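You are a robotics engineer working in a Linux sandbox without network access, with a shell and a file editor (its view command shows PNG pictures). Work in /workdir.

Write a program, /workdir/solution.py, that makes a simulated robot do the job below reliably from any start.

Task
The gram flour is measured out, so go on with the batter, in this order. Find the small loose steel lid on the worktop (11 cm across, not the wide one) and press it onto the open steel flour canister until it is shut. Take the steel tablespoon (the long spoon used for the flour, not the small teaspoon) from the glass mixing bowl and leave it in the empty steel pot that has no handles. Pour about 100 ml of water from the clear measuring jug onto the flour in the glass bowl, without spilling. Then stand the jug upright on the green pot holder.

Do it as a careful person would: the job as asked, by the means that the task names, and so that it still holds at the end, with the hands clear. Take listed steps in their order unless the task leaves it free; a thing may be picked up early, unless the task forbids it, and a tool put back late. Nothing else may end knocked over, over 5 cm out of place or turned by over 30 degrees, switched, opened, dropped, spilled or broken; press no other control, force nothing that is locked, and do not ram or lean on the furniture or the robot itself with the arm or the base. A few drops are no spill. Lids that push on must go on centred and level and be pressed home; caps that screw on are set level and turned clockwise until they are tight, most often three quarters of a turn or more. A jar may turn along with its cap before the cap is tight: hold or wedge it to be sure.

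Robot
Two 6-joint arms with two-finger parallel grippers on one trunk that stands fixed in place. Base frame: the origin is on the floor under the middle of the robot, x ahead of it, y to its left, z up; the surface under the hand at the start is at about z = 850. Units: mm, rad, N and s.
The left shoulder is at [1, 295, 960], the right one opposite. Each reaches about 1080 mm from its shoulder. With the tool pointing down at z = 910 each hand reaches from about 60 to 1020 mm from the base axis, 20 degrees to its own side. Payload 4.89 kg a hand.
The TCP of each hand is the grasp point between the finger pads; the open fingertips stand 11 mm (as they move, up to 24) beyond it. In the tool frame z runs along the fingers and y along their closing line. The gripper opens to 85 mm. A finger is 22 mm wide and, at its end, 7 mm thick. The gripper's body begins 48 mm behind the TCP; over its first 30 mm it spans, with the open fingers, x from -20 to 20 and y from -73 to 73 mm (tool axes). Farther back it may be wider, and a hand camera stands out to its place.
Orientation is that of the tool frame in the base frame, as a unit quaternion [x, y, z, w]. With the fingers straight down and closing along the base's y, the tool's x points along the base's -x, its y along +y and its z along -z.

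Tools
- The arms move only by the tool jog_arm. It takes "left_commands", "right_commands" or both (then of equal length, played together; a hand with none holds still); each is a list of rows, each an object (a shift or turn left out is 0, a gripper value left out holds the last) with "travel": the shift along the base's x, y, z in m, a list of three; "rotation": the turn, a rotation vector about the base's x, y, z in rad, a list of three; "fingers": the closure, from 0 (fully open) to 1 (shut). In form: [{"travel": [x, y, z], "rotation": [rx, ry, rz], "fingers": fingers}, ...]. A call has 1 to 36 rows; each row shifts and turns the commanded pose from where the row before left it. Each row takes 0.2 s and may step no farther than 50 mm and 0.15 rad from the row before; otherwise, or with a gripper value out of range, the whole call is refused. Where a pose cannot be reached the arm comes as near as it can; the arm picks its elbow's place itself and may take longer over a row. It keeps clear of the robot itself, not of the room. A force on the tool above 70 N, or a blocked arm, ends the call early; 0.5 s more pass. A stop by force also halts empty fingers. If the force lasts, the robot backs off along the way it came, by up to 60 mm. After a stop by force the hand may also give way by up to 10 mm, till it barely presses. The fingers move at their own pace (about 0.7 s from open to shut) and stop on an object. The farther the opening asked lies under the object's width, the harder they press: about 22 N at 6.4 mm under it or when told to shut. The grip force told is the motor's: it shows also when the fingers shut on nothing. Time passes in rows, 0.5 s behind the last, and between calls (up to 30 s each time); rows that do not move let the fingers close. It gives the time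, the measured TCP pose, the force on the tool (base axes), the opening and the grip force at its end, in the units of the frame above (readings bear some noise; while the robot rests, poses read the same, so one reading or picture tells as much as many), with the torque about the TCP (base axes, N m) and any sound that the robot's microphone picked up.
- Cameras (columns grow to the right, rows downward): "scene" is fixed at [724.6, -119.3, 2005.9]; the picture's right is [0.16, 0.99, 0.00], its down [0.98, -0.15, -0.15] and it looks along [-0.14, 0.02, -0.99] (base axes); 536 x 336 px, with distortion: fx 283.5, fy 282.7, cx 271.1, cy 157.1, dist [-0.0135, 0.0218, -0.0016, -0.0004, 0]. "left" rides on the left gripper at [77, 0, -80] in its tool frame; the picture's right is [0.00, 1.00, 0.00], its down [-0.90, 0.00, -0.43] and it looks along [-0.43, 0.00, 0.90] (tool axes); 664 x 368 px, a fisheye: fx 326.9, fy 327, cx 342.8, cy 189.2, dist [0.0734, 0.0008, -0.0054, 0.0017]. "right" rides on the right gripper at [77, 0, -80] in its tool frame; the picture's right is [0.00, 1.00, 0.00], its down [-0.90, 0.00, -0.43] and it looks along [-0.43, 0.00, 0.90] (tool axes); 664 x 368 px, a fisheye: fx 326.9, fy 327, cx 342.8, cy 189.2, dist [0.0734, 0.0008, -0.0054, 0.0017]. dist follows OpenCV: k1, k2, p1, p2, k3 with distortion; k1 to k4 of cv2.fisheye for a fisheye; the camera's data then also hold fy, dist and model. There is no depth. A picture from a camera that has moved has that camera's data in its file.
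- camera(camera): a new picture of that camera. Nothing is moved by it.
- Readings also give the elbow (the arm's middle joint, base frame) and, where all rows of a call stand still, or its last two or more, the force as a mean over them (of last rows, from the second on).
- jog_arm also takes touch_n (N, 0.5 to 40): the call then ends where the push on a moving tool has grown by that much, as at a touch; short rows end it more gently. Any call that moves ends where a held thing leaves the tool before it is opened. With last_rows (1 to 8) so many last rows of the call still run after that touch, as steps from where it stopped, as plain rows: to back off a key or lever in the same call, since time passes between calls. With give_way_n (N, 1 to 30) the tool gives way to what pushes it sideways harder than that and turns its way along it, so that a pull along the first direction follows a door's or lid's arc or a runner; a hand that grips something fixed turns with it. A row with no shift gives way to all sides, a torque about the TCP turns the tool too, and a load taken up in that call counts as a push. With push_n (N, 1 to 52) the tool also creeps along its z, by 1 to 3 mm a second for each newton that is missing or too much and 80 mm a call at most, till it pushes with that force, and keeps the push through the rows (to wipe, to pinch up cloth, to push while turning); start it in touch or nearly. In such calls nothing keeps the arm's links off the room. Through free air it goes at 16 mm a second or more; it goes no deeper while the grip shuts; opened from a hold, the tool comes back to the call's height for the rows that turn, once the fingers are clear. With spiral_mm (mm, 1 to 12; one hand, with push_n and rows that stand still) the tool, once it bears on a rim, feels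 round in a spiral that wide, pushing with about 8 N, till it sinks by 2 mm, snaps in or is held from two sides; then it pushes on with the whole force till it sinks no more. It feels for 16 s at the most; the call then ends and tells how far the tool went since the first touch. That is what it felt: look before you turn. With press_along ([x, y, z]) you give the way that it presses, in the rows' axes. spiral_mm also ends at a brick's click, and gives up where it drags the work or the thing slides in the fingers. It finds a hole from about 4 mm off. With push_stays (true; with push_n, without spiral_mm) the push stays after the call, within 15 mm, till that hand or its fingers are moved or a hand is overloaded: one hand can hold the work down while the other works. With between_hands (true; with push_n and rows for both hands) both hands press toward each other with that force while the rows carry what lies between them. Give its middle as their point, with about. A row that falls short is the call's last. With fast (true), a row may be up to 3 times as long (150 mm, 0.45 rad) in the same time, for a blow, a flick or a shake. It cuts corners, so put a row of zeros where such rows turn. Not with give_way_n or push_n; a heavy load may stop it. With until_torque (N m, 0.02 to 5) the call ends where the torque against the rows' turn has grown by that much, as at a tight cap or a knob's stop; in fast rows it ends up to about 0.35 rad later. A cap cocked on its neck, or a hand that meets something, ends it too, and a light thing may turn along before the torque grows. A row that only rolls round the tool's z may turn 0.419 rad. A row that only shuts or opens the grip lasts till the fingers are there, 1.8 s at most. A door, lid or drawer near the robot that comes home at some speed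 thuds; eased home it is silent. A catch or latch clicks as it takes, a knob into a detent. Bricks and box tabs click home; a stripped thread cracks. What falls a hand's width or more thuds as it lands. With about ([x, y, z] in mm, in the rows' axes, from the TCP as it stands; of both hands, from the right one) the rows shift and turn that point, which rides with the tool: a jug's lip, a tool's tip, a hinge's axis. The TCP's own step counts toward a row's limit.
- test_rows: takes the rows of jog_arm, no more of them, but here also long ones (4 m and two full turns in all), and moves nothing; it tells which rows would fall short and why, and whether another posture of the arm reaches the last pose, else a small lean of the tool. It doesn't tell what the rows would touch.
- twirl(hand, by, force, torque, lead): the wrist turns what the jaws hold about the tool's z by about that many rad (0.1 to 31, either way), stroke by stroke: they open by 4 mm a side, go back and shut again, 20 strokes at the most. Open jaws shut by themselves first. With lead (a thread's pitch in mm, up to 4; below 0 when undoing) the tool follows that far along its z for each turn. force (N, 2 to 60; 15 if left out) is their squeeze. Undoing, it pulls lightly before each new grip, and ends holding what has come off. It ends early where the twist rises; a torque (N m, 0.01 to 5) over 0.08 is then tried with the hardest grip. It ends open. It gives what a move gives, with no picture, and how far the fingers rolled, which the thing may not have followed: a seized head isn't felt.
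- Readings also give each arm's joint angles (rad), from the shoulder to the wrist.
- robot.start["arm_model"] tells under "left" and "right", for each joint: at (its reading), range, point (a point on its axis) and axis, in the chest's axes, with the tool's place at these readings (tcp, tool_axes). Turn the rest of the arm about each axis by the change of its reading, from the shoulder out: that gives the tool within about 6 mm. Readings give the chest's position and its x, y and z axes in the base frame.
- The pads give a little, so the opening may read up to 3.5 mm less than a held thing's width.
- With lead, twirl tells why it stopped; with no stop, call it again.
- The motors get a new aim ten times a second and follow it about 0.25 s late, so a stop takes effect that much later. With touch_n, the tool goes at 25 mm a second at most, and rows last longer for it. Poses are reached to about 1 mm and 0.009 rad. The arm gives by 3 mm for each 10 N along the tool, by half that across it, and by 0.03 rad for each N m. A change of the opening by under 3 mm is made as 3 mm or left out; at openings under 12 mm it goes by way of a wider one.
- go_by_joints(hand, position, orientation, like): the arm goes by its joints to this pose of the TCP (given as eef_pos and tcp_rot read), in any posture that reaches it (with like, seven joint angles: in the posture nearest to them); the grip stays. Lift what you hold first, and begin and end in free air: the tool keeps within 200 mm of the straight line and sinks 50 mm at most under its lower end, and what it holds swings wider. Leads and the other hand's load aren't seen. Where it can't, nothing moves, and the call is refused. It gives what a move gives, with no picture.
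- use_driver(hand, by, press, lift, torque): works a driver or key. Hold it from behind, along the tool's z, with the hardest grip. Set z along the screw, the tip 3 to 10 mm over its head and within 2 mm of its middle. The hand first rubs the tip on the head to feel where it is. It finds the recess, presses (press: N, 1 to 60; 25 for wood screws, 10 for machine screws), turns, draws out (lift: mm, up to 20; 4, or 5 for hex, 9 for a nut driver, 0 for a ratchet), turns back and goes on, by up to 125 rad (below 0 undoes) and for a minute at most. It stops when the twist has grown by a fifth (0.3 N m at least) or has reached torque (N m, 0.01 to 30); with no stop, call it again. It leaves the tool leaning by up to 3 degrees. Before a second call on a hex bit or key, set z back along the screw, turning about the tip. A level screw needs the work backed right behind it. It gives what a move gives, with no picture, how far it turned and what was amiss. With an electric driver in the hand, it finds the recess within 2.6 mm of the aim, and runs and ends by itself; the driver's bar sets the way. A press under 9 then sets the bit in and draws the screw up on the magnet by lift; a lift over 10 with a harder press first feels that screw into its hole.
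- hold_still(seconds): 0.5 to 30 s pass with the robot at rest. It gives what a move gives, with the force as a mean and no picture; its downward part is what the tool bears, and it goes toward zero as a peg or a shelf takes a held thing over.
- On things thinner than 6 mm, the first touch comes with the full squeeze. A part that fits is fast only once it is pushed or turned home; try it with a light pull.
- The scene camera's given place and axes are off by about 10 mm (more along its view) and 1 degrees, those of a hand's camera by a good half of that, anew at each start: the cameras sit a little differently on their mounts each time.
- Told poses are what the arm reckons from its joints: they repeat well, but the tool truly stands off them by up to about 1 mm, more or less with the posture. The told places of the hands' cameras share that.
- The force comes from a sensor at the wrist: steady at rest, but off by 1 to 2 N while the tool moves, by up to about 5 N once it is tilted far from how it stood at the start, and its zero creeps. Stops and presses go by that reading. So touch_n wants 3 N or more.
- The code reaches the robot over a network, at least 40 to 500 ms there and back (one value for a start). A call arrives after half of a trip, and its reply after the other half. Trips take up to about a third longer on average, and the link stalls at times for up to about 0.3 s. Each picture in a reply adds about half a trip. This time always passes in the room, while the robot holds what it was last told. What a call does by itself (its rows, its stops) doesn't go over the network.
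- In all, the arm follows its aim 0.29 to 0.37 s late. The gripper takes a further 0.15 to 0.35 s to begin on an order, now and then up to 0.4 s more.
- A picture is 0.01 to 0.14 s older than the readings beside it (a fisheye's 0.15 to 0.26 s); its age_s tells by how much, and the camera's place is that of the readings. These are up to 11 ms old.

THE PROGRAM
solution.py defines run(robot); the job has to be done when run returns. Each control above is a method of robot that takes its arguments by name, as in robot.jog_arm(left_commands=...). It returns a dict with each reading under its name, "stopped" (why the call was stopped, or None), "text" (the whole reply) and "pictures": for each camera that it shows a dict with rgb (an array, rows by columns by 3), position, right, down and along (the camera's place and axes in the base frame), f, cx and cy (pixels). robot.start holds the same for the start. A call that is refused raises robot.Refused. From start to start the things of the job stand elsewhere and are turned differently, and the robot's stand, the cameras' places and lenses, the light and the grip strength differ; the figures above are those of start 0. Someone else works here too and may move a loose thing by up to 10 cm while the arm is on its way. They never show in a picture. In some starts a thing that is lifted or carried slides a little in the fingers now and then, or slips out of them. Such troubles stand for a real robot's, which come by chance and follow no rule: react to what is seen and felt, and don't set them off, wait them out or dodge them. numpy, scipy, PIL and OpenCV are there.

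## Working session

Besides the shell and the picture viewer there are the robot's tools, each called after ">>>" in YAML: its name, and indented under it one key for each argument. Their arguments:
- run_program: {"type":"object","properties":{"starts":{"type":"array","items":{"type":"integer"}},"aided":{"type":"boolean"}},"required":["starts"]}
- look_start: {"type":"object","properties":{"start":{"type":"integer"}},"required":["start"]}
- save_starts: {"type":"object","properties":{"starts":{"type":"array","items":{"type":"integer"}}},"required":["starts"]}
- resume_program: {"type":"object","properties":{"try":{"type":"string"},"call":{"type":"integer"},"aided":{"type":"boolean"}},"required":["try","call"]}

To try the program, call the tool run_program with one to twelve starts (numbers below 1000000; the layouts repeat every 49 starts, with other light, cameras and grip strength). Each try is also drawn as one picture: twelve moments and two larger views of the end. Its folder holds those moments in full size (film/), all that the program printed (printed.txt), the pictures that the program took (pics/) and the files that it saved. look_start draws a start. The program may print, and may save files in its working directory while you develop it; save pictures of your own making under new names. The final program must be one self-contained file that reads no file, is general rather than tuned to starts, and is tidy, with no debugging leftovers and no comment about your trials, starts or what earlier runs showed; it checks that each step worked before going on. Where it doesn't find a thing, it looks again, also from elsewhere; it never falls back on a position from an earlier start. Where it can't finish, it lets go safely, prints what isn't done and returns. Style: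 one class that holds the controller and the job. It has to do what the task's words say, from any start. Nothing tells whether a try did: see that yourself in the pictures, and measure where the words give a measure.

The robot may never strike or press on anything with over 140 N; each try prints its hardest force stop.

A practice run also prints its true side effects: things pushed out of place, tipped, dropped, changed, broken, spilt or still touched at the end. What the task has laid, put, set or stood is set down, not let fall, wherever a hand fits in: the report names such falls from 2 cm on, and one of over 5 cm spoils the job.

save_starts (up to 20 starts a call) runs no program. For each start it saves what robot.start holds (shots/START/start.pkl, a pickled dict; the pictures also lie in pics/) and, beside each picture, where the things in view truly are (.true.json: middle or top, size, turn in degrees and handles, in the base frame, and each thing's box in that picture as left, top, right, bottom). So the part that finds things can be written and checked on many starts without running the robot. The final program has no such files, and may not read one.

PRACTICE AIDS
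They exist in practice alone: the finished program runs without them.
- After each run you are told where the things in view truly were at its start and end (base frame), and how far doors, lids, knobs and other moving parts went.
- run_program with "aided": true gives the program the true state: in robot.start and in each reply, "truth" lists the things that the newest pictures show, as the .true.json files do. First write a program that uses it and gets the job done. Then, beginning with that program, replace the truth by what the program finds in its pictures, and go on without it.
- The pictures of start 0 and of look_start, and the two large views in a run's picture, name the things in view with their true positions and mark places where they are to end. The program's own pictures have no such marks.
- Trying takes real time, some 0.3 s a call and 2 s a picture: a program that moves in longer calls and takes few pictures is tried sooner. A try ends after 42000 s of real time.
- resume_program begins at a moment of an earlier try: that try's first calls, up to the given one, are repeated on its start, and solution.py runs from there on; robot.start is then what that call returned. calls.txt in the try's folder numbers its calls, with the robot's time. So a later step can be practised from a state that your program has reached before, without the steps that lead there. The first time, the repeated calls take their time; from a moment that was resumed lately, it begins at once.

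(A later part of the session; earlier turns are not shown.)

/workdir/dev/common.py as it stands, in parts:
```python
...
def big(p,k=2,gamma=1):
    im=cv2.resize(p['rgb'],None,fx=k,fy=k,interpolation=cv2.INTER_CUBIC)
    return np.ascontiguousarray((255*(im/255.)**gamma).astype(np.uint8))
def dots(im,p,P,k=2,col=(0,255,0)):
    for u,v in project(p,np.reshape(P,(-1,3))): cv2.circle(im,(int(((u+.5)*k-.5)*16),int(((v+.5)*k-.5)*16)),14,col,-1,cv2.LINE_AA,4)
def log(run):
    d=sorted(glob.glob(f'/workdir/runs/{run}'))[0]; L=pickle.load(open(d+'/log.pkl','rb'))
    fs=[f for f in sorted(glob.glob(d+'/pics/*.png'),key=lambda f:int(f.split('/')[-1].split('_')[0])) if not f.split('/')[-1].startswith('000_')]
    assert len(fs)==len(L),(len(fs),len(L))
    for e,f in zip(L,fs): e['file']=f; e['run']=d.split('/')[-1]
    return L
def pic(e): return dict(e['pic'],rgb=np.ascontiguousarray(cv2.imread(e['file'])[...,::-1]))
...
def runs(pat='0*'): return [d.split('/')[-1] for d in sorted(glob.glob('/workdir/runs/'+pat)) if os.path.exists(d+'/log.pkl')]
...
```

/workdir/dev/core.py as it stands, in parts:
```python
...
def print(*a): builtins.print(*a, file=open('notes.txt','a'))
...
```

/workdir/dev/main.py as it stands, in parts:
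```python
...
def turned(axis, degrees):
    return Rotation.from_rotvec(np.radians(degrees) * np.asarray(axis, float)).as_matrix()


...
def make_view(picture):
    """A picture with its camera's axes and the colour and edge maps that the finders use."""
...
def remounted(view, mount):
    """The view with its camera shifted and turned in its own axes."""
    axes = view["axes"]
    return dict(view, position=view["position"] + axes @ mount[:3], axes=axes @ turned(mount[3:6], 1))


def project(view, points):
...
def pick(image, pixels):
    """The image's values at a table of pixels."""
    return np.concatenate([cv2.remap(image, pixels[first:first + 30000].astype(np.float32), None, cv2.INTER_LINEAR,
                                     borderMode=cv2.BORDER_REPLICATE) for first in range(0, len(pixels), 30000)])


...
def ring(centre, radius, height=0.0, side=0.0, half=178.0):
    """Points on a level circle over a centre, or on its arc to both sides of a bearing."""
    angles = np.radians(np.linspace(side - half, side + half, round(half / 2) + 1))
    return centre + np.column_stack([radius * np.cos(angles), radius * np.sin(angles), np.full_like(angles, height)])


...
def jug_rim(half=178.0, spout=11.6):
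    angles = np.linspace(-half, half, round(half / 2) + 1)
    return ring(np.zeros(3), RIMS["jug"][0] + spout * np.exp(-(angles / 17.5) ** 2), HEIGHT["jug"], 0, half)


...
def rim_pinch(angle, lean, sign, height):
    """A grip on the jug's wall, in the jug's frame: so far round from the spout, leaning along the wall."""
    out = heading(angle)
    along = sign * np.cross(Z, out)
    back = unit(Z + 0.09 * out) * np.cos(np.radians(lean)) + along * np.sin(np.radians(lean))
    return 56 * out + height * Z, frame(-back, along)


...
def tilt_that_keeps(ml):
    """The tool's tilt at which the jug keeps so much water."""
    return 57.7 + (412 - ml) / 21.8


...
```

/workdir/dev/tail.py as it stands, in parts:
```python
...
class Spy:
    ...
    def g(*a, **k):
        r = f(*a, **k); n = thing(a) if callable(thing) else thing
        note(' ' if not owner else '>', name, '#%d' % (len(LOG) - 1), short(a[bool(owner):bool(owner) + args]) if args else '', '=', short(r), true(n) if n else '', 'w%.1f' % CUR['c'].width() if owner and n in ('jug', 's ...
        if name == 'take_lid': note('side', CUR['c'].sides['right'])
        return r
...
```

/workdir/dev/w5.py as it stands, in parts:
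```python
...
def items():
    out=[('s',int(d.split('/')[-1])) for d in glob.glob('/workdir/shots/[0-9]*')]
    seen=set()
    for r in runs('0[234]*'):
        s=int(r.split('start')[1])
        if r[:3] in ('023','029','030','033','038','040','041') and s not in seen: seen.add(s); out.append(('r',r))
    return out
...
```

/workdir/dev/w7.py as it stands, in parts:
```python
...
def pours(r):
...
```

>>> run_program:
  starts: [506,562,540,558,36,501]
  aided: true

```text
start 506: the program ran to its end; ended at 1070 s after 483 calls; force stops 0; side effects: none; picture: runs/044_start506/film.png
truly, at the start (base frame, mm): gram flour canister middle [447.0, 164.0, 912.0], turned -122.0 degrees; steel tablespoon middle [968.0, -117.0, 905.0], turned -152.0 degrees; small steel pot middle [450.0, -87.0, 894.0], turned -165.0 degrees; measuring jug middle [815.0, -265.0, 922.0], turned -125.0 degrees; glass mixing bowl middle [1002.0, -81.0, 890.0], turned -90.0 degrees; pot holder middle [481.0, -292.0, 856.0], turned -90.0 degrees; gram flour canister lid middle [540.0, 310.0, 859.0], turned -90.0 degrees
truly, at the end (base frame, mm): gram flour canister middle [447.0, 164.0, 912.0], turned -122.0 degrees; steel tablespoon middle [968.0, -117.0, 905.0], turned -152.0 degrees; small steel pot middle [450.0, -87.0, 894.0], turned -165.0 degrees; measuring jug middle [845.0, -241.0, 922.0], turned 85.0 degrees; glass mixing bowl middle [1002.0, -81.0, 890.0], turned -90.0 degrees; pot holder middle [481.0, -292.0, 856.0], turned -90.0 degrees; skimmer middle [1031.0, -470.0, 1237.0], turned -175.0 degrees; ladle middle [700.0, -50.0, 894.0], turned -86.0 degrees; steel kadai pan middle [845.0, -590.0, 1036.0], turned -65.0 degrees; chopped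 coriander bowl middle [805.0, -40.0, 868.0], turned -90.0 degrees; big burner pan support middle [845.0, -590.0, 964.0], turned -90.0 degrees; turner middle [1030.0, -570.0, 1246.0], turned 180.0 degrees; chopped green chilli bowl middle [795.0, 55.0, 868.0], turned -90.0 degrees; big burner knob middle [656.0, -590.0, 906.0], turned to 0.0 degrees (shut 0.0, open 170.0); pot cupboard drawer middle [670.0, -290.0, 726.0], slid to 0.0 (shut 0.0, open 575.0)
truly, parts that move: pot cupboard drawer slides from 0 (shut) to 575 (open) mm: 0 at the start, 0 to 0 on the way, 0 at the end; big burner knob turns from 0 (shut) to 170 (open) degrees: 0 at the start, 0 to 0 on the way, 0 at the end

start 562: the program ran to its end; ended at 867 s after 468 calls; force stops 0; side effects: none; picture: runs/044_start562/film.png
truly, at the start (base frame, mm): gram flour canister middle [378.0, 117.0, 912.0], turned 13.0 degrees; steel tablespoon middle [918.0, -167.0, 905.0], turned -152.0 degrees; small steel pot middle [430.0, -123.0, 894.0], turned 168.0 degrees; measuring jug middle [752.0, -361.0, 922.0], turned -168.0 degrees; glass mixing bowl middle [952.0, -131.0, 890.0], turned -90.0 degrees; pot holder middle [433.0, -402.0, 856.0], turned -5.0 degrees; gram flour canister lid middle [490.0, 260.0, 859.0], turned -90.0 degrees; chopped onion bowl middle [750.0, 100.0, 868.0], turned -90.0 degrees; chopped green chilli bowl middle [745.0, 5.0, 868.0], turned -90.0 degrees; ladle middle [650.0, -100.0, 894.0], turned -86.0 degrees
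truly, at the end (base frame, mm): gram flour canister middle [378.0, 117.0, 912.0], turned 13.0 degrees; steel tablespoon middle [911.0, -131.0, 902.0], turned 175.0 degrees; small steel pot middle [430.0, -123.0, 894.0], turned 168.0 degrees; measuring jug middle [782.0, -312.0, 922.0], turned 96.0 degrees; glass mixing bowl middle [952.0, -131.0, 890.0], turned -90.0 degrees; pot holder middle [433.0, -402.0, 856.0], turned -5.0 degrees; skimmer middle [981.0, -520.0, 1237.0], turned -175.0 degrees; ladle middle [650.0, -100.0, 894.0], turned -86.0 degrees; steel kadai pan middle [795.0, -640.0, 1036.0], turned -65.0 degrees; big burner pan support middle [795.0, -640.0, 964.0], turned -90.0 degrees; chopped coriander bowl middle [749.0, -83.0, 868.0], turned -91.0 degrees; turner middle [980.0, -620.0, 1246.0], turned 180.0 degrees; big burner knob middle [606.0, -640.0, 906.0], turned to 0.0 degrees (shut 0.0, open 170.0); chopped green chilli bowl middle [745.0, 5.0, 868.0], turned -90.0 degrees
truly, parts that move: big burner knob turns from 0 (shut) to 170 (open) degrees: 0 at the start, 0 to 0 on the way, 0 at the end

start 540: the program ran to its end; ended at 836 s after 467 calls; force stops 0; side effects: none; picture: runs/044_start540/film.png
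truly, at the start (base frame, mm): gram flour canister middle [397.0, 199.0, 912.0], turned -19.0 degrees; steel tablespoon middle [918.0, -67.0, 905.0], turned -152.0 degrees; small steel pot middle [424.0, 7.0, 894.0], turned 45.0 degrees; measuring jug middle [845.0, -246.0, 922.0], turned 24.0 degrees; glass mixing bowl middle [952.0, -31.0, 890.0], turned -90.0 degrees; pot holder middle [425.0, -315.0, 856.0], turned 169.0 degrees; ladle middle [650.0, 0.0, 894.0], turned -86.0 degrees; gram flour canister lid middle [490.0, 360.0, 859.0], turned -90.0 degrees
truly, at the end (base frame, mm): gram flour canister middle [397.0, 199.0, 912.0], turned -19.0 degrees; steel tablespoon middle [918.0, -67.0, 905.0], turned -152.0 degrees; small steel pot middle [424.0, 7.0, 894.0], turned 45.0 degrees; measuring jug middle [778.0, -202.0, 922.0], turned 93.0 degrees; glass mixing bowl middle [952.0, -31.0, 890.0], turned -90.0 degrees; pot holder middle [425.0, -315.0, 856.0], turned 169.0 degrees; skimmer middle [981.0, -420.0, 1237.0], turned -175.0 degrees; ladle middle [629.0, -1.0, 890.0], turned -86.0 degrees; steel kadai pan middle [795.0, -540.0, 1036.0], turned -65.0 degrees; chopped coriander bowl middle [755.0, 10.0, 868.0], turned -90.0 degrees; big burner pan support middle [795.0, -540.0, 964.0], turned -90.0 degrees; turner middle [980.0, -520.0, 1246.0], turned 180.0 degrees; big burner knob middle [606.0, -540.0, 906.0], turned to 0.0 degrees (shut 0.0, open 170.0); chopped green chilli bowl middle [745.0, 105.0, 868.0], turned -90.0 degrees
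truly, parts that move: big burner knob turns from 0 (shut) to 170 (open) degrees: 0 at the start, 0 to 0 on the way, 0 at the end

start 558: the program ran to its end; ended at 844 s after 447 calls; force stops 0; side effects: water jug was dropped, not set down; picture: runs/044_start558/film.png
truly, at the start (base frame, mm): gram flour canister middle [401.0, 116.0, 912.0], turned 169.0 degrees; steel tablespoon middle [918.0, -167.0, 905.0], turned -152.0 degrees; small steel pot middle [480.0, -110.0, 894.0], turned -90.0 degrees; measuring jug middle [711.0, -369.0, 922.0], turned 175.0 degrees; glass mixing bowl middle [952.0, -131.0, 890.0], turned -90.0 degrees; pot holder middle [443.0, -342.0, 856.0], turned -17.0 degrees; gram flour canister lid middle [490.0, 260.0, 859.0], turned -90.0 degrees; ladle middle [650.0, -100.0, 894.0], turned -86.0 degrees; spice box lid middle [695.0, 310.0, 857.0], turned -90.0 degrees; chopped onion bowl middle [750.0, 100.0, 868.0], turned -90.0 degrees; teaspoon middle [500.0, 450.0, 857.0], turned -90.0 degrees; chopped coriander bowl middle [755.0, -90.0, 868.0], turned -90.0 degrees; chopped green chilli bowl middle [745.0, 5.0, 868.0], turned -90.0 degrees
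truly, at the end (base frame, mm): gram flour canister middle [401.0, 116.0, 912.0], turned 169.0 degrees; steel tablespoon middle [918.0, -167.0, 905.0], turned -152.0 degrees; small steel pot middle [480.0, -110.0, 894.0], turned -90.0 degrees; measuring jug middle [781.0, -305.0, 922.0], turned 88.0 degrees; glass mixing bowl middle [952.0, -131.0, 890.0], turned -90.0 degrees; pot holder middle [443.0, -342.0, 856.0], turned -17.0 degrees; skimmer middle [981.0, -520.0, 1237.0], turned -175.0 degrees; ladle middle [650.0, -100.0, 894.0], turned -86.0 degrees; steel kadai pan middle [795.0, -640.0, 1036.0], turned -65.0 degrees; chopped coriander bowl middle [755.0, -90.0, 868.0], turned -90.0 degrees; big burner pan support middle [795.0, -640.0, 964.0], turned -90.0 degrees; turner middle [980.0, -620.0, 1246.0], turned 180.0 degrees; big burner knob middle [606.0, -640.0, 906.0], turned to 0.0 degrees (shut 0.0, open 170.0); chopped green chilli bowl middle [745.0, 5.0, 868.0], turned -90.0 degrees
truly, parts that move: big burner knob turns from 0 (shut) to 170 (open) degrees: 0 at the start, 0 to 0 on the way, 0 at the end

start 36: the program ran to its end; ended at 873 s after 468 calls; force stops 0; side effects: none; picture: runs/044_start36/film.png
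truly, at the start (base frame, mm): gram flour canister middle [435.0, 208.0, 912.0], turned 36.0 degrees; steel tablespoon middle [968.0, -67.0, 905.0], turned -152.0 degrees; small steel pot middle [469.0, -33.0, 894.0], turned 103.0 degrees; measuring jug middle [834.0, -247.0, 922.0], turned -179.0 degrees; glass mixing bowl middle [1002.0, -31.0, 890.0], turned -90.0 degrees; pot holder middle [564.0, -300.0, 856.0], turned 121.0 degrees; gram flour canister lid middle [540.0, 360.0, 859.0], turned -90.0 degrees; spice box lid middle [745.0, 410.0, 857.0], turned -90.0 degrees; teaspoon middle [550.0, 550.0, 857.0], turned -90.0 degrees; chopped onion bowl middle [800.0, 200.0, 868.0], turned -90.0 degrees
truly, at the end (base frame, mm): gram flour canister middle [435.0, 208.0, 912.0], turned 36.0 degrees; steel tablespoon middle [968.0, -67.0, 905.0], turned -152.0 degrees; small steel pot middle [469.0, -33.0, 894.0], turned 103.0 degrees; measuring jug middle [834.0, -206.0, 922.0], turned 86.0 degrees; glass mixing bowl middle [1002.0, -31.0, 890.0], turned -90.0 degrees; pot holder middle [564.0, -300.0, 856.0], turned 121.0 degrees; skimmer middle [1031.0, -420.0, 1237.0], turned -175.0 degrees; ladle middle [700.0, 0.0, 894.0], turned -86.0 degrees; steel kadai pan middle [845.0, -540.0, 1036.0], turned -65.0 degrees; big burner pan support middle [845.0, -540.0, 964.0], turned -90.0 degrees; chopped coriander bowl middle [805.0, 10.0, 868.0], turned -90.0 degrees; turner middle [1030.0, -520.0, 1246.0], turned 180.0 degrees; big burner knob middle [656.0, -540.0, 906.0], turned to 0.0 degrees (shut 0.0, open 170.0); chopped green chilli bowl middle [795.0, 105.0, 868.0], turned -90.0 degrees
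truly, parts that move: big burner knob turns from 0 (shut) to 170 (open) degrees: 0 at the start, 0 to 0 on the way, 0 at the end; pot cupboard drawer slides from 0 (shut) to 575 (open) mm: 0 at the start, 0 to 0 on the way, 0 at the end

start 501: the program ran to its end; ended at 857 s after 430 calls; force stops 0; side effects: none; picture: runs/044_start501/film.png
truly, at the start (base frame, mm): gram flour canister middle [447.0, 227.0, 912.0], turned -88.0 degrees; steel tablespoon middle [918.0, -67.0, 905.0], turned -152.0 degrees; small steel pot middle [462.0, 27.0, 894.0], turned 17.0 degrees; measuring jug middle [848.0, -247.0, 922.0], turned -26.0 degrees; glass mixing bowl middle [952.0, -31.0, 890.0], turned -90.0 degrees; pot holder middle [431.0, -284.0, 856.0], turned 119.0 degrees; gram flour canister lid middle [490.0, 360.0, 859.0], turned -90.0 degrees
truly, at the end (base frame, mm): gram flour canister middle [447.0, 227.0, 912.0], turned -88.0 degrees; steel tablespoon middle [918.0, -67.0, 905.0], turned -152.0 degrees; small steel pot middle [462.0, 27.0, 894.0], turned 17.0 degrees; measuring jug middle [800.0, -190.0, 922.0], turned 99.0 degrees; glass mixing bowl middle [952.0, -31.0, 890.0], turned -90.0 degrees; pot holder middle [431.0, -284.0, 856.0], turned 119.0 degrees; skimmer middle [981.0, -420.0, 1237.0], turned -175.0 degrees; ladle middle [650.0, 0.0, 894.0], turned -86.0 degrees; steel kadai pan middle [795.0, -540.0, 1036.0], turned -65.0 degrees; chopped coriander bowl middle [753.0, 16.0, 868.0], turned -86.0 degrees; big burner pan support middle [795.0, -540.0, 964.0], turned -90.0 degrees; turner middle [980.0, -520.0, 1246.0], turned 180.0 degrees; chopped green chilli bowl middle [745.0, 105.0, 868.0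], turned -90.0 degrees; big burner knob middle [606.0, -540.0, 906.0], turned to 0.0 degrees (shut 0.0, open 170.0)
truly, parts that move: big burner knob turns from 0 (shut) to 170 (open) degrees: 0 at the start, 0 to 0 on the way, 0 at the end
```

```bash
cd /workdir/runs; python3 - <<'EOF'
import re,glob,numpy as np
for f in sorted(glob.glob('044*/trials.txt')):
    R={'lean':[],'vert':[]}
    for l in open(f):
        m=re.match(r'(\d) (\d) (\w+) w (.*) d \[(.*)\] tilt (\S+) g(\d+)(.*)',l)
        if not m: print(l); continue
        d=[int(x) for x in m.group(5).split()]; R[m.group(3)].append(str(-d[2])+('!' if 'LOST' in l else '')); g=m.group(7)
        if 'LOST' in l or d[2]<-22: print('   ',l.strip())
    print(f.split('/')[0],'g',g); [print('  ',k,' '.join(v)) for k,v in R.items()]
EOF
```

```text
    3 3 vert w 4.8 3.6 3.6 3.6 d [ -1  -3 -37] tilt 1 g26
    4 1 lean w 9.5 5.9 5.9 5.9 d [ 11   2 -27] tilt 3 g29
    5 2 vert w 4.5 0.0 d [  0   0 -96] tilt 0 g24  LOST z94
044_start36 g 27
   lean 0 0 3 0 0 0 -1 -1 7 4 -1 27 -1 22 1 20 0 0 0 3
   vert 15 0 0 0 1 15 0 0 37 0 2 21 96! 0 0 9 0 0
    0 4 lean w 8.1 6.9 6.9 6.9 d [  4   1 -28] tilt 2 g27
    2 3 lean w 8.1 0.0 d [ -22   73 -112] tilt 0 g20  LOST z111
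    3 0 vert w 4.8 0.0 d [  -4    7 -116] tilt 0 g22  LOST z116
044_start501 g 24
   lean 0 0 0 2 28 3 0 3 112! 0 2 2 2 4 1 0 3 4 -1
   vert 0 0 1 0 0 116! 16 0 0 0 1 0 0 3 16 20
    0 2 lean w 8.0 6.4 6.4 6.4 d [  5   5 -42] tilt 5 g26
    0 3 lean w 8.0 6.4 6.4 5.2 d [  4  16 -53] tilt 14 g24
    3 2 vert w 4.8 4.0 4.0 3.2 d [  0  -3 -45] tilt 1 g22
044_start506 g 24
   lean 2 0 42 53 3 -1 0 0 2 0 3 1 1 17 0 2 0 2 0 0
   vert 0 1 0 1 2 3 0 45 0 0 1 0 1 0 1 0 0 1 0 0
    0 3 lean w 8.0 0.0 d [ -30   89 -113] tilt 0 g28  LOST z112
    2 2 lean w 8.0 7.2 7.2 7.2 d [  3   4 -30] tilt 4 g35
044_start540 g 33
   lean 1 0 16 113! 2 0 30 0 1 0 0 -1 1 0 21 0 0 -1 0
   vert 0 0 2 -1 0 0 1 16 0 0 14 1 1 0 19 0 15 0 0 1
    1 1 vert w 4.8 0.0 d [ -12    7 -113] tilt 0 g31  LOST z112
    2 4 lean w 8.5 5.3 5.3 5.3 d [  6   9 -52] tilt 11 g37
    6 3 lean w 8.1 6.0 6.0 6.0 d [  6  -1 -24] tilt 2 g38
044_start558 g 36
   lean -1 0 0 0 0 1 0 0 0 52 0 0 0 0 0 0 -1 0 24 1
   vert 0 113! 0 0 14 1 0 -1 1 2 0 0 1 3 0 14 1
    2 3 lean w 7.9 0.0 d [   6  108 -110] tilt 0 g34  LOST z108
044_start562 g 38
   lean 0 1 0 1 0 0 -1 0 110! 1 -1 0 0 0 0 21 0 -1 0
   vert 0 0 0 2 0 0 -1 0 0 0 18 0 3 0 0 3 -1 16 0 3
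```

```bash
cd /workdir/dev
cat > h1.py <<'EOF'
from w7 import *
from scipy.spatial.transform import Rotation
GRIP=m.rim_pinch(-153,28,1,117)
def data():
    D=[]
    for r in runs('0[34]*'):
        if r[:3] not in ('030','033','038','040','041','043'): continue
        try: L=log(r); Q=pours(r)
        except Exception: continue
        for p in Q:
            sl=p['w0']-p['W'][-2]; asked=p['tilt']+1.6*(sl>0.25); k=r[:3]
            cmd=asked-{'030':0.5*sl,'033':sl,'043':(0.45+1.5*sl)*(sl>0.15)}.get(k,1.6*(sl>0.25))
            e=[e for e in L[:p['n']+1] if e['tag']=='pour_water/pour']
            if e: D.append(dict(run=r,e=e[-1],extra=m.tilt_that_keeps(p['after'])-cmd,slack=sl,late=abs(p['W'][2]-p['W'][-1])>0.05,dz=p['z']-p['z0']))
    return D
def tool(e): return np.array(e['read']['right_eef_pos'],float),Rotation.from_quat(e['read']['right_tcp_rot']).as_matrix()
def V(e): return m.remounted(m.make_view(pic(e)),e['mount'])
def place(e,x,pts):
    p,R=tool(e); Q=R@GRIP[1].T; return p+(x[:3]+(pts-GRIP[0])@m.turned(x[3:6],1).T)@Q.T
if __name__=='__main__':
    D=data(); pickle.dump(D,open('/tmp/D.pkl','wb')); print(len(D))
    ims=[]
    for d in [d for d in D if d['run'] in ('043_start539','043_start561')]:
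        e=d['e']; v=V(e); x=np.array([0,0,0,0,-2,0.])
        # unwrap the outer wall
        A,H=np.meshgrid(np.arange(-170,-30,0.25),np.arange(150,-5,-0.25)); r=49.5+0.068*H
        P=np.dstack([r*np.cos(np.radians(A)),r*np.sin(np.radians(A)),H]); U=m.pick(v['rgb'],m.project(v,place(e,x,P.reshape(-1,3)).reshape(P.shape)))
        ims.append(U)
        im=big(pic(e),1.5,0.7); c=np.zeros(3)
        for cur in (m.jug_rim(),m.ring(c,49.5,0),m.ring(c,48,3.1)): dots(im,pic(e),place(e,x,cur),1.5)
        if len(ims)==1: keep=im
    M=np.zeros((620,1120+996,3),np.uint8); M[:,:1120]=np.hstack(ims); M[:552,1120:]=keep; cv2.imwrite('/tmp/a.png',cv2.resize(M,None,fx=.8,fy=.8)[...,::-1])
EOF
python3 h1.py
```

```text
72
```

View /tmp/a.png

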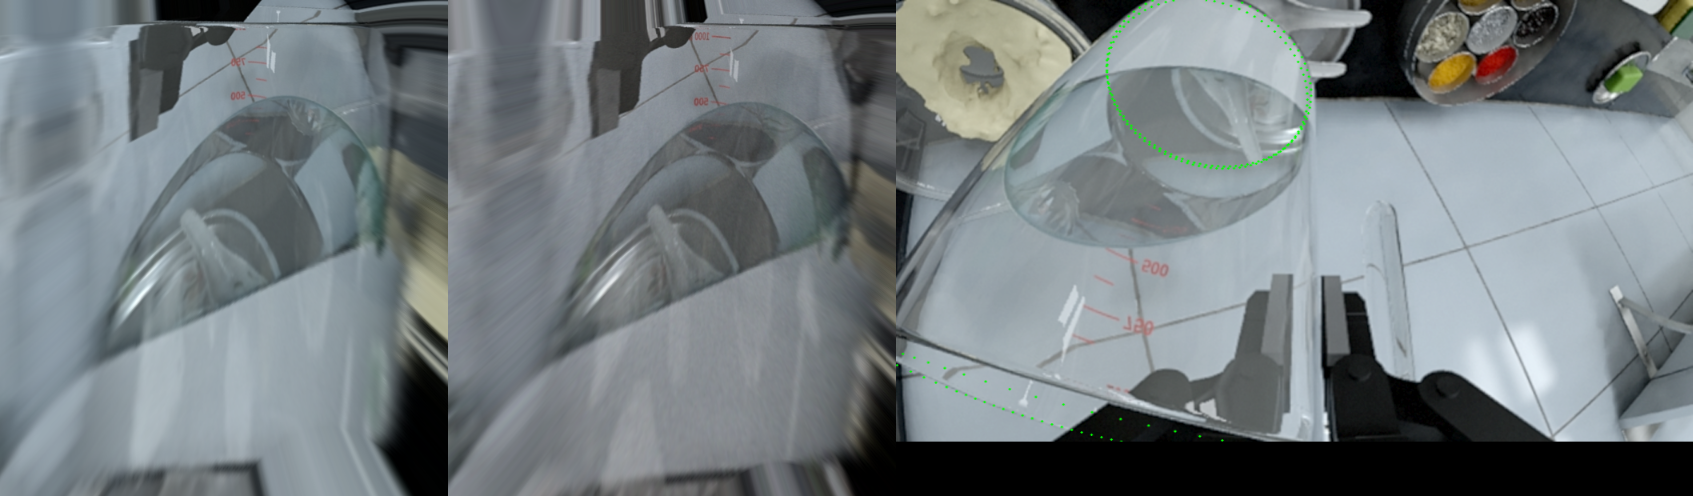

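```bash
cd /workdir/dev; wc -l main.py; cmp main.py main_042.py && echo same; sed -n 1,420p main.py
```

```text
1260 main.py
same
"""Shuts the flour canister, moves the tablespoon into the pot, pours 100 ml of
water onto the flour and stands the jug on the pot holder.

Lengths are in mm and angles in degrees; places are in the robot's base frame.
A pose is a pair of a position and a rotation matrix.
"""
from contextlib import suppress

import cv2
import numpy as np
from scipy.ndimage import gaussian_filter1d
from scipy.optimize import least_squares
from scipy.spatial.transform import Rotation

X, Y, Z = np.eye(3)
HANDS = ("left", "right")
SHOULDER = {"left": np.array([60.0, 420.0, 960.0]), "right": np.array([60.0, -420.0, 960.0])}
CAMERA = np.array([77.0, 0.0, -80.0])  # in the tool frame
GAZE = 18.5  # from the tool's axis to a line of sight that is clear of the fingers
TOP = 850.0  # the worktop

HEIGHT = {"lid": 15.0, "canister": 125.0, "pot": 88.0, "bowl": 80.6, "jug": 145.5, "pot holder": 12.0}
RIMS = {"lid": (36.3, 53.6), "canister": (50.9,), "pot": (66.8, 77.8), "bowl": (91.0,), "jug": (59.2,)}  # radii
# How each thing looks from above, ring by ring: feature, height, inner and outer radius, weight.
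LOOKS = {
    "lid": [("edge", 15, 54, 56, 1), ("edge", 17, 34, 36, 0.3), ("bright", 16, 0, 52, 1),
            ("bright", 16, 61, 72, -1), ("yellow", 16, 0, 52, -1)],
    "canister": [("edge", 125, 51, 53, 1), ("yellow", 125, 0, 48, 1), ("yellow", 125, 57, 66, -0.5),
                 ("bright", 125, 0, 48, -0.3), ("green", 125, 0, 48, -1), ("red", 125, 0, 48, -1)],
    "pot": [("edge", 88, 77, 79, 1), ("edge", 88, 68, 70, 0.5), ("bright", 88, 71, 77, 1),
            ("bright", 88, 84, 92, -0.5), ("yellow", 88, 0, 75, -1), ("green", 88, 0, 75, -1)],
    "bowl": [("edge", 81, 88, 92, 1), ("yellow", 35, 25, 55, 1), ("bright", 35, 0, 55, 1),
             ("bright", 35, 70, 85, -0.5)],
    "jug": [("edge", 145, 58, 61, 1), ("edge", 45, 47, 52, 1), ("pale", 45, 0, 42, 1),
            ("bright", 45, 0, 42, -0.5), ("bright", 45, 58, 80, -1), ("pale", 45, 75, 95, -1)],
    "pot holder": [("green", 12, 0, 90, 1), ("green", 12, 115, 140, -1)],
}
# The least likeness, and the least share of its rims on edges, for a thing to count as seen.
LEAST = {"lid": (1.1, 0.55), "canister": (0.5, 0.6), "pot": (0.75, 0.42), "bowl": (1.3, 0.55),
         "jug": (0.1, 0.5), "pot holder": (0.55, 0.0)}

LID_GRIP = (48.0, 15.5)  # a TCP's distance from the held lid's axis, and its height over the lid's lower edge
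LID_LEAN = 16.0  # of each hand, away from the other
LID_TILT = 8.0  # at which the lid is hooked over the rim
JUG_LIP = np.array([73.5, 0.0, 145.0])  # in the jug's frame: x toward the spout, z up from its foot
POUR_WAY = -100.0  # the spout's bearing at which the right arm reaches through the whole pour
POUR_ML = 100.0
SLACK = 1.5  # a pinch on the jug that has thinned by this much is no longer safe


# Geometry

def unit(v):
    return np.asarray(v, float) / np.linalg.norm(v)


def heading(degrees):
    return np.array([np.cos(np.radians(degrees)), np.sin(np.radians(degrees)), 0.0])


def bearing(v):
    return np.degrees(np.arctan2(v[1], v[0]))


def wrapped(degrees):
    return (degrees + 180) % 360 - 180


def at_height(p, z):
    return np.array([p[0], p[1], z], float)


def apart(p, q):
    """The distance between two places as seen from above."""
    return np.hypot(p[0] - q[0], p[1] - q[1])


def turned(axis, degrees):
    return Rotation.from_rotvec(np.radians(degrees) * np.asarray(axis, float)).as_matrix()


def rotvec(R):
    return Rotation.from_matrix(R).as_rotvec()


def frame(z, x):
    z = unit(z)
    x = unit(x - z * (z @ x))
    return np.column_stack([x, np.cross(z, x), z])


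def leaning(side, degrees):
    """The tool pointing down with its camera on that side, its wrist leaning that way by so much."""
    return turned(np.cross(Z, heading(side)), degrees) @ frame(-Z, heading(side))


def backed(pose, distance):
    return pose[0] - distance * pose[1][:, 2], pose[1]


def raised(pose, distance):
    return pose[0] + distance * Z, pose[1]


def posture(hand, p, R):
    """For a tool pose: the arm's stretch (817 mm at most), its last joint's angle (rad) and its wrist link."""
    side = 1.0 if hand == "left" else -1.0
    wrist = p - 241.8 * R[:, 2] - SHOULDER[hand]
    swing = bearing(wrist) + side * np.degrees(np.arcsin(133.6 / max(np.hypot(*wrist[:2]), 140.0)))
    across = heading(swing + 90.0)
    link = unit(np.cross(R[:, 2], across))
    stretch = np.linalg.norm(wrist - 99.8 * link + side * 133.6 * across)
    return stretch, np.arctan2(link @ R[:, 1], -link @ R[:, 0]), link


def leeway(hand, poses):
    """How far, in about mm, the arm stays from the limits of its reach and roll along these poses."""
    stretch, roll = np.array([posture(hand, *pose)[:2] for pose in poses]).T
    widest = max(np.abs(roll).max(), np.abs(np.diff(roll)).max(initial=0))
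    nearest = min(apart(backed(pose, 241.8)[0], SHOULDER[hand]) for pose in poses)
    return min(805 - stretch.max(), nearest - 200, 100 * (3.0 - widest))


def homeward(hand, p):
    return bearing(SHOULDER[hand] - p)


def viewpoint(hand, target, distance, side, slant):
    """A tool pose within reach whose camera sees the target, as nearly as may be from the side and slant asked."""
    options = [(more, share) for more in range(-42, 45, 3) for share in (1, 0.75, 0.5, 0.25, 0)]
    for more, share in sorted(options, key=lambda option: max(option[0], -3 * option[0]) + 30 * (1 - option[1])):
        way, angle = homeward(hand, target) + share * side, np.clip(slant + more, 0, 55)
        R = leaning(way, angle - GAZE)
        p = target + distance * turned(np.cross(Z, heading(way)), angle) @ Z - R @ CAMERA
        if leeway(hand, [(p, R)]) > 8:
            return p, R
    return None


def shares(count, ease=False, rest=0):
    """The parts of a way that are done after each row, with rows of rest at the end."""
    count = max(1, int(np.ceil(count * (1.6 if ease else 1))))
    u = np.arange(1, count + 1) / count
    return np.r_[(1 - np.cos(np.pi * u)) / 2 if ease else u, np.ones(rest)]


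def rows_between(a, b, step, turn):
    """How many rows of so many mm and rad lie between two poses."""
    return max(np.linalg.norm(b[0] - a[0]) / step, np.linalg.norm(rotvec(b[1] @ a[1].T)) / turn)


def straight(start, goal, parts):
    """The poses at these parts of the straight way from one pose to another."""
    shift, turn = goal[0] - start[0], rotvec(goal[1] @ start[1].T)
    return [(start[0] + u * shift, Rotation.from_rotvec(u * turn).as_matrix() @ start[1]) for u in parts]


def sweep(hand, start, goal, count):
    """Poses on a straight way that turn the tool the way round that its last joint allows."""
    (p0, R0), (p1, R1) = start, goal
    roll0, roll1 = posture(hand, p0, R0)[1], posture(hand, p1, R1)[1]
    path = []
    for u in shares(count):
        p, z, roll = p0 + u * (p1 - p0), unit(R0[:, 2] + u * (R1[:, 2] - R0[:, 2])), roll0 + u * (roll1 - roll0)
        link = posture(hand, p, frame(z, X))[2]
        path.append((p, frame(z, -np.cos(roll) * link - np.sin(roll) * np.cross(z, link))))
    return path


# Pictures

def make_view(picture):
    """A picture with its camera's axes and the colour and edge maps that the finders use."""
    rgb = cv2.GaussianBlur(picture["rgb"].astype(np.float32), (0, 0), 0.6)
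    white = float(np.clip(np.percentile(rgb.mean(2), 98), 130, 255))
    grey = rgb.mean(2) / white
    plain = rgb[(grey > 0.12) & (grey < 0.6)]
    if len(plain):
        rgb /= np.median(plain / plain.mean(1, keepdims=True), axis=0).clip(0.8, 1.2)  # takes out the colour cast
    red, green, blue = np.moveaxis(rgb, 2, 0)
    value = rgb.max(2) + 30
    dv, du = np.gradient(grey)

    def edges(least):
        gain = 1 / (du * du + dv * dv + least ** 2)
        return cv2.GaussianBlur(np.dstack([(du * du - dv * dv) * gain, 2 * du * dv * gain]), (0, 0), 1.2)

    midtone = np.clip(1 - np.abs(np.log(np.maximum(grey, 0.01) / 0.4)) / 0.8, 0, 1)
    greenness = np.clip((green - np.maximum(red, blue)) / value / 0.15, 0, 1)
    return dict(picture, axes=np.column_stack([picture[k] for k in ("right", "down", "along")]),
                grey=grey, blue=picture["rgb"][..., 2].astype(np.float32) / white,
                edges=edges(0.008), sharp_edges=edges(0.1 * (grey + 0.15)),
                bright=np.clip((grey - 0.2) / 0.35, 0, 1) * (1 - greenness),
                pale=midtone * np.clip(1.5 - 8 * np.ptp(rgb, axis=2) / value, 0, 1),
                yellow=np.clip((np.minimum(red, green) - blue) / value / 0.2, 0, 1),
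                green=greenness,
                red=np.clip((red - np.maximum(green, blue)) / value / 0.25, 0, 1))


def remounted(view, mount):
    """The view with its camera shifted and turned in its own axes."""
    axes = view["axes"]
    return dict(view, position=view["position"] + axes @ mount[:3], axes=axes @ turned(mount[3:6], 1))


def project(view, points):
    x, y, z = np.moveaxis((points - view["position"]) @ view["axes"], -1, 0)
    k = view["dist"]
    if view["model"] == "fisheye":
        r = np.hypot(x, y) + 1e-9
        angle = np.arctan2(r, z)
        scale = angle * np.polyval([*k[::-1], 1], angle ** 2) / r
        u, v = x * scale, y * scale
    else:
        x, y = x / z, y / z
        r2 = x * x + y * y
        scale = np.polyval([k[4], k[1], k[0], 1], r2)
        u = x * scale + 2 * k[2] * x * y + k[3] * (r2 + 2 * x * x)
        v = y * scale + 2 * k[3] * x * y + k[2] * (r2 + 2 * y * y)
    return np.stack([view["f"] * u + view["cx"], view["fy"] * v + view["cy"]], -1)


def pick(image, pixels):
    """The image's values at a table of pixels."""
    return np.concatenate([cv2.remap(image, pixels[first:first + 30000].astype(np.float32), None, cv2.INTER_LINEAR,
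                                     borderMode=cv2.BORDER_REPLICATE) for first in range(0, len(pixels), 30000)])


def inside(view, pixels):
    height, width = view["grey"].shape
    return ((pixels > 1) & (pixels < [width - 2, height - 2])).all(-1)


def ring(centre, radius, height=0.0, side=0.0, half=178.0):
    """Points on a level circle over a centre, or on its arc to both sides of a bearing."""
    angles = np.radians(np.linspace(side - half, side + half, round(half / 2) + 1))
    return centre + np.column_stack([radius * np.cos(angles), radius * np.sin(angles), np.full_like(angles, height)])


def likeness(view, name, centre, half, cell):
    """A map of how much the worktop round a centre looks like the thing, and the places of the map's cells."""
    pad = int(max(term[3] for term in LOOKS[name]) / cell) + 3
    steps = np.arange(-int(half / cell) - pad, int(half / cell) + pad + 1) * cell
    gx, gy = np.meshgrid(centre[0] + steps, centre[1] + steps, indexing="ij")
    kx, ky = np.meshgrid(*[np.arange(-pad, pad + 1) * cell] * 2, indexing="ij")
    radius = np.hypot(kx, ky) + 1e-9
    score = 0
    for feature, height, inner, outer, weight in LOOKS[name]:
        pixels = project(view, np.dstack([gx, gy, np.full_like(gx, centre[2] + height)]))
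        seen = inside(view, pixels).astype(np.float32)
        band = np.clip(np.minimum(radius - inner, outer - radius) / cell + 1, 0, 1)
        band /= band.sum()
        if feature == "edge":
            dx, dy = np.gradient(cv2.GaussianBlur(pick(view["grey"], pixels), (0, 0), 0.7))
            gain = seen / (dx * dx + dy * dy + 0.012 ** 2)
            term = (cv2.filter2D((dx * dx - dy * dy) * gain, -1, band * (kx * kx - ky * ky) / radius ** 2)
                    + cv2.filter2D(2 * dx * dy * gain, -1, band * 2 * kx * ky / radius ** 2))
        else:
            term = cv2.filter2D(pick(view[feature], pixels) * seen, -1, band)
        score = score + weight * term / np.maximum(cv2.filter2D(seen, -1, band), 0.7)
    core = np.s_[pad:-pad, pad:-pad]
    return score[core], np.dstack([gx, gy, np.full_like(gx, centre[2])])[core]


def candidates(views, name, centre, half, cell, count):
    """The likeliest places of a thing, each with its likeness."""
    maps = [likeness(view, name, centre, half, cell) for view in views]
    score, places = np.mean([score for score, _ in maps], axis=0), maps[0][1]
    found = []
    for _ in range(count):
        best = np.unravel_index(score.argmax(), score.shape)
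        found.append((score[best], places[best]))
        score[np.linalg.norm(places - places[best], axis=2) < 50] = -9
    return found


def alignment(view, curves, edges="edges"):
    """How well the picture's edges run along each of these curves, from -1 to 1."""
    pixels = project(view, curves)
    tangent = np.gradient(pixels, axis=-2)
    angle = 2 * np.arctan2(tangent[..., 1], tangent[..., 0])
    grain = pick(view[edges], pixels)
    return -((grain[..., 0] * np.cos(angle) + grain[..., 1] * np.sin(angle)) * inside(view, pixels)).mean(-1)


def trace(view, curve, reach, line):
    """The strongest edges (or thin bright lines) near a curve: their pixels, normals and clearness."""
    pixels = project(view, curve)
    tangent = np.gradient(pixels, axis=0)
    tangent /= np.linalg.norm(tangent, axis=1, keepdims=True) + 1e-9
    normal = tangent[:, ::-1] * [1, -1]
    offsets = np.arange(-reach - 4, reach + 4.01, 0.25)
    strip = pixels[:, None] + offsets[:, None] * normal[:, None]
    image = view["blue" if line else "grey"]
    profile = np.mean([pick(image, strip + s * tangent[:, None]) for s in (-1.5, 0, 1.5)], axis=0)
    if line:
        profile = gaussian_filter1d(profile, 2, axis=1)
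        middle, before, after = profile[:, 16:-16], profile[:, 6:-26], profile[:, 26:-6]
        energy = np.maximum(middle - np.maximum(before, after) / 2 - (before + after) / 4, 0) / 3
    else:
        energy = gaussian_filter1d(np.abs(np.gradient(profile, 0.25, axis=1)), 4.5, axis=1)[:, 16:-16]
    offsets = offsets[16:-16]
    best = (energy * (1 - 0.3 * (offsets / reach) ** 2)).argmax(1)
    strength = energy[np.arange(len(best)), best]
    clear = strength ** 2 / (strength ** 2 + 0.012 ** 2) * inside(view, pixels) * (np.abs(offsets[best]) < reach)
    return pixels + offsets[best, None] * normal, normal, clear


def fit_edges(model, guess, spread, reaches=(6, 4, 2.5, 2.5), line=False):
    """Fits model(values) -> [(view, curve), ...] to the pictures.

    Gives the values and the share of the curves that lies on edges."""
    guess, spread = np.asarray(guess, float), np.asarray(spread, float)

    def gaps(x):
        return ((np.concatenate([project(view, curve) for view, curve in model(x)]) - found) * normal).sum(1)

    def misfit(x):
        gap = gaps(x) * clear / (reach / 4)
        return np.r_[np.sign(gap) * np.sqrt(np.log1p(gap * gap)) * reach / 4, (x - guess) / spread]

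    values = guess
    for reach in reaches:
        found, normal, clear = map(np.concatenate, zip(*[trace(*part, reach, line) for part in model(values)]))
        values = least_squares(misfit, values, x_scale=spread, max_nfev=12).x
    return values, np.mean(clear * (np.abs(gaps(values)) < 1.2))


# Finding things

def fit_rims(name, views, guess):
    """The foot of a round thing that stands near the guess, and how well its rims fit."""
    def rims(x):
        return [(view, ring(at_height(x, guess[2]), radius * x[2], HEIGHT[name]))
                for view in views for radius in RIMS[name]]

    values, quality = fit_edges(rims, (*guess[:2], 1), (5, 5, 0.02), (6, 6, 4, 2.5, 2.5), name == "canister")
    return at_height(values, guess[2]), quality * (abs(values[2] - 1) < 0.11)


def spot(name, views, guess, half=140):
    """Where the thing stands within so far of the guess, or None."""
    for score, place in candidates(views, name, guess, half, 1.25, 3):
        place, quality = fit_rims(name, views, place) if name in RIMS else (place, 1.0)
        if score >= LEAST[name][0] and quality >= LEAST[name][1]:
            return place
    return None


def fit_mount(views, guess):
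    """How a hand's camera truly sits, from views of the canister's rim; None if they don't agree."""
    radius, height = RIMS["canister"][0], HEIGHT["canister"]
    sightings = []
    for view in views:
        starts = [candidates([view], "canister", guess + up * Z, 45, 1.25, 1)[0][1] for up in range(-30, 31, 10)]
        foot, _ = max((fit_edges(lambda x: [(view, ring(x, radius, height))], start, (5, 5, 8), (8, 5, 3, 2.5), True)
                       for start in starts), key=lambda fit: fit[1])
        sightings.append((foot + height * Z - view["position"]) @ view["axes"])

    def misfit(x):
        cameras = [remounted(view, x) for view in views]
        rims = [camera["position"] + camera["axes"] @ seen for camera, seen in zip(cameras, sightings)]
        return np.r_[(np.array(rims) - at_height(x[6:], TOP + height)).ravel(), x[:3] / (6, 6, 10), x[3:6] / 0.6]

    rough = least_squares(misfit, np.r_[np.zeros(6), guess[:2]], loss="soft_l1")
    values, quality = fit_edges(
        lambda x: [(remounted(view, x), ring(at_height(x[6:], TOP), radius, height)) for view in views],
        rough.x, (2, 2, 2, 0.2, 0.2, 0.2, 2, 2), (3, 2.5), True)
    return values[:6] if quality > 0.65 else None


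def fit_lid(views, centre, tilt=np.zeros(3), doubt=2.0):
    """From both hands' views: the middle of the lid's lower edge and its tilt (a rotation vector), or None.

    The doubt is how far the tilt may be off, in degrees."""
    def outline(x):
        Q = turned(at_height(x[3:5], 0), 1)
        curves = []
        for view in views:
            side = bearing(view["position"] - centre)
            middle = x[:3] + x[5] * heading(side + 90)  # the two cameras may disagree a little sideways
            curves += [(view, middle + ring(np.zeros(3), radius, height, side, half) @ Q.T)
                       for radius, height, half in ((36.7, 15.9, 128), (55.3, 15.3, 28), (56.0, 0.0, 24))]
        return curves

    shifts = np.mgrid[-4:4.1, -4:4.1, -7:7.1:0.7].reshape(3, -1).T
    guesses = []
    for lean in [np.zeros(3)] + [2.5 * doubt * heading(side) for side in range(0, 360, 60)]:
        guess = np.r_[centre, (tilt + lean)[:2], 0]
        score = sum(alignment(view, curve + shifts[:, None], "sharp_edges") for view, curve in outline(guess))
        guesses.append((score.max(), np.r_[centre + shifts[score.argmax()], guess[3:]]))
    best = max(guesses, key=lambda guess: guess[0])[1]
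    values, quality = fit_edges(outline, best, (2, 2, 2, doubt, doubt, 1), (3, 2.5, 2.5))
    return (values[:3], at_height(values[3:5], 0)) if quality > 0.51 else None


def fit_mouth(views, guess):
    """The canister's foot, from the parts of its rim that show beside the lid held over it, and how well they fit."""
    def arcs(x):
        return [(view, ring(at_height(x, TOP), RIMS["canister"][0], HEIGHT["canister"],
                            bearing(view["position"] - guess), 124)) for view in views]

    starts = [guess] + [place for _, place in candidates(views, "canister", guess, 140, 1.25, 2)]
    foot, quality = max((fit_edges(arcs, start[:2], (5, 5), line=True) for start in starts), key=lambda fit: fit[1])
    return at_height(foot, TOP), quality


def handle_outline(tip, way, pitch, half_width=9.2):
    """The end of the spoon's handle, which rises by pitch toward its tip. Takes arrays of poses too."""
    arc, run = np.radians(np.arange(-90, 91, 22.5)), np.linspace(12, 42, 10)
    back = np.r_[run[::-1], 9.2 - 9.2 * np.cos(arc), run]
    aside = half_width * np.r_[-np.ones(10), np.sin(arc), np.ones(10)]
    way, pitch = np.radians(way)[..., None], np.radians(pitch)[..., None]
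    level = back * np.cos(pitch)
    offsets = np.broadcast_arrays(-level * np.cos(way) - aside * np.sin(way),
                                  -level * np.sin(way) + aside * np.cos(way), -back * np.sin(pitch))
    return tip[..., None, :] + np.stack(offsets, -1)


def fit_handle(views, guess):
```

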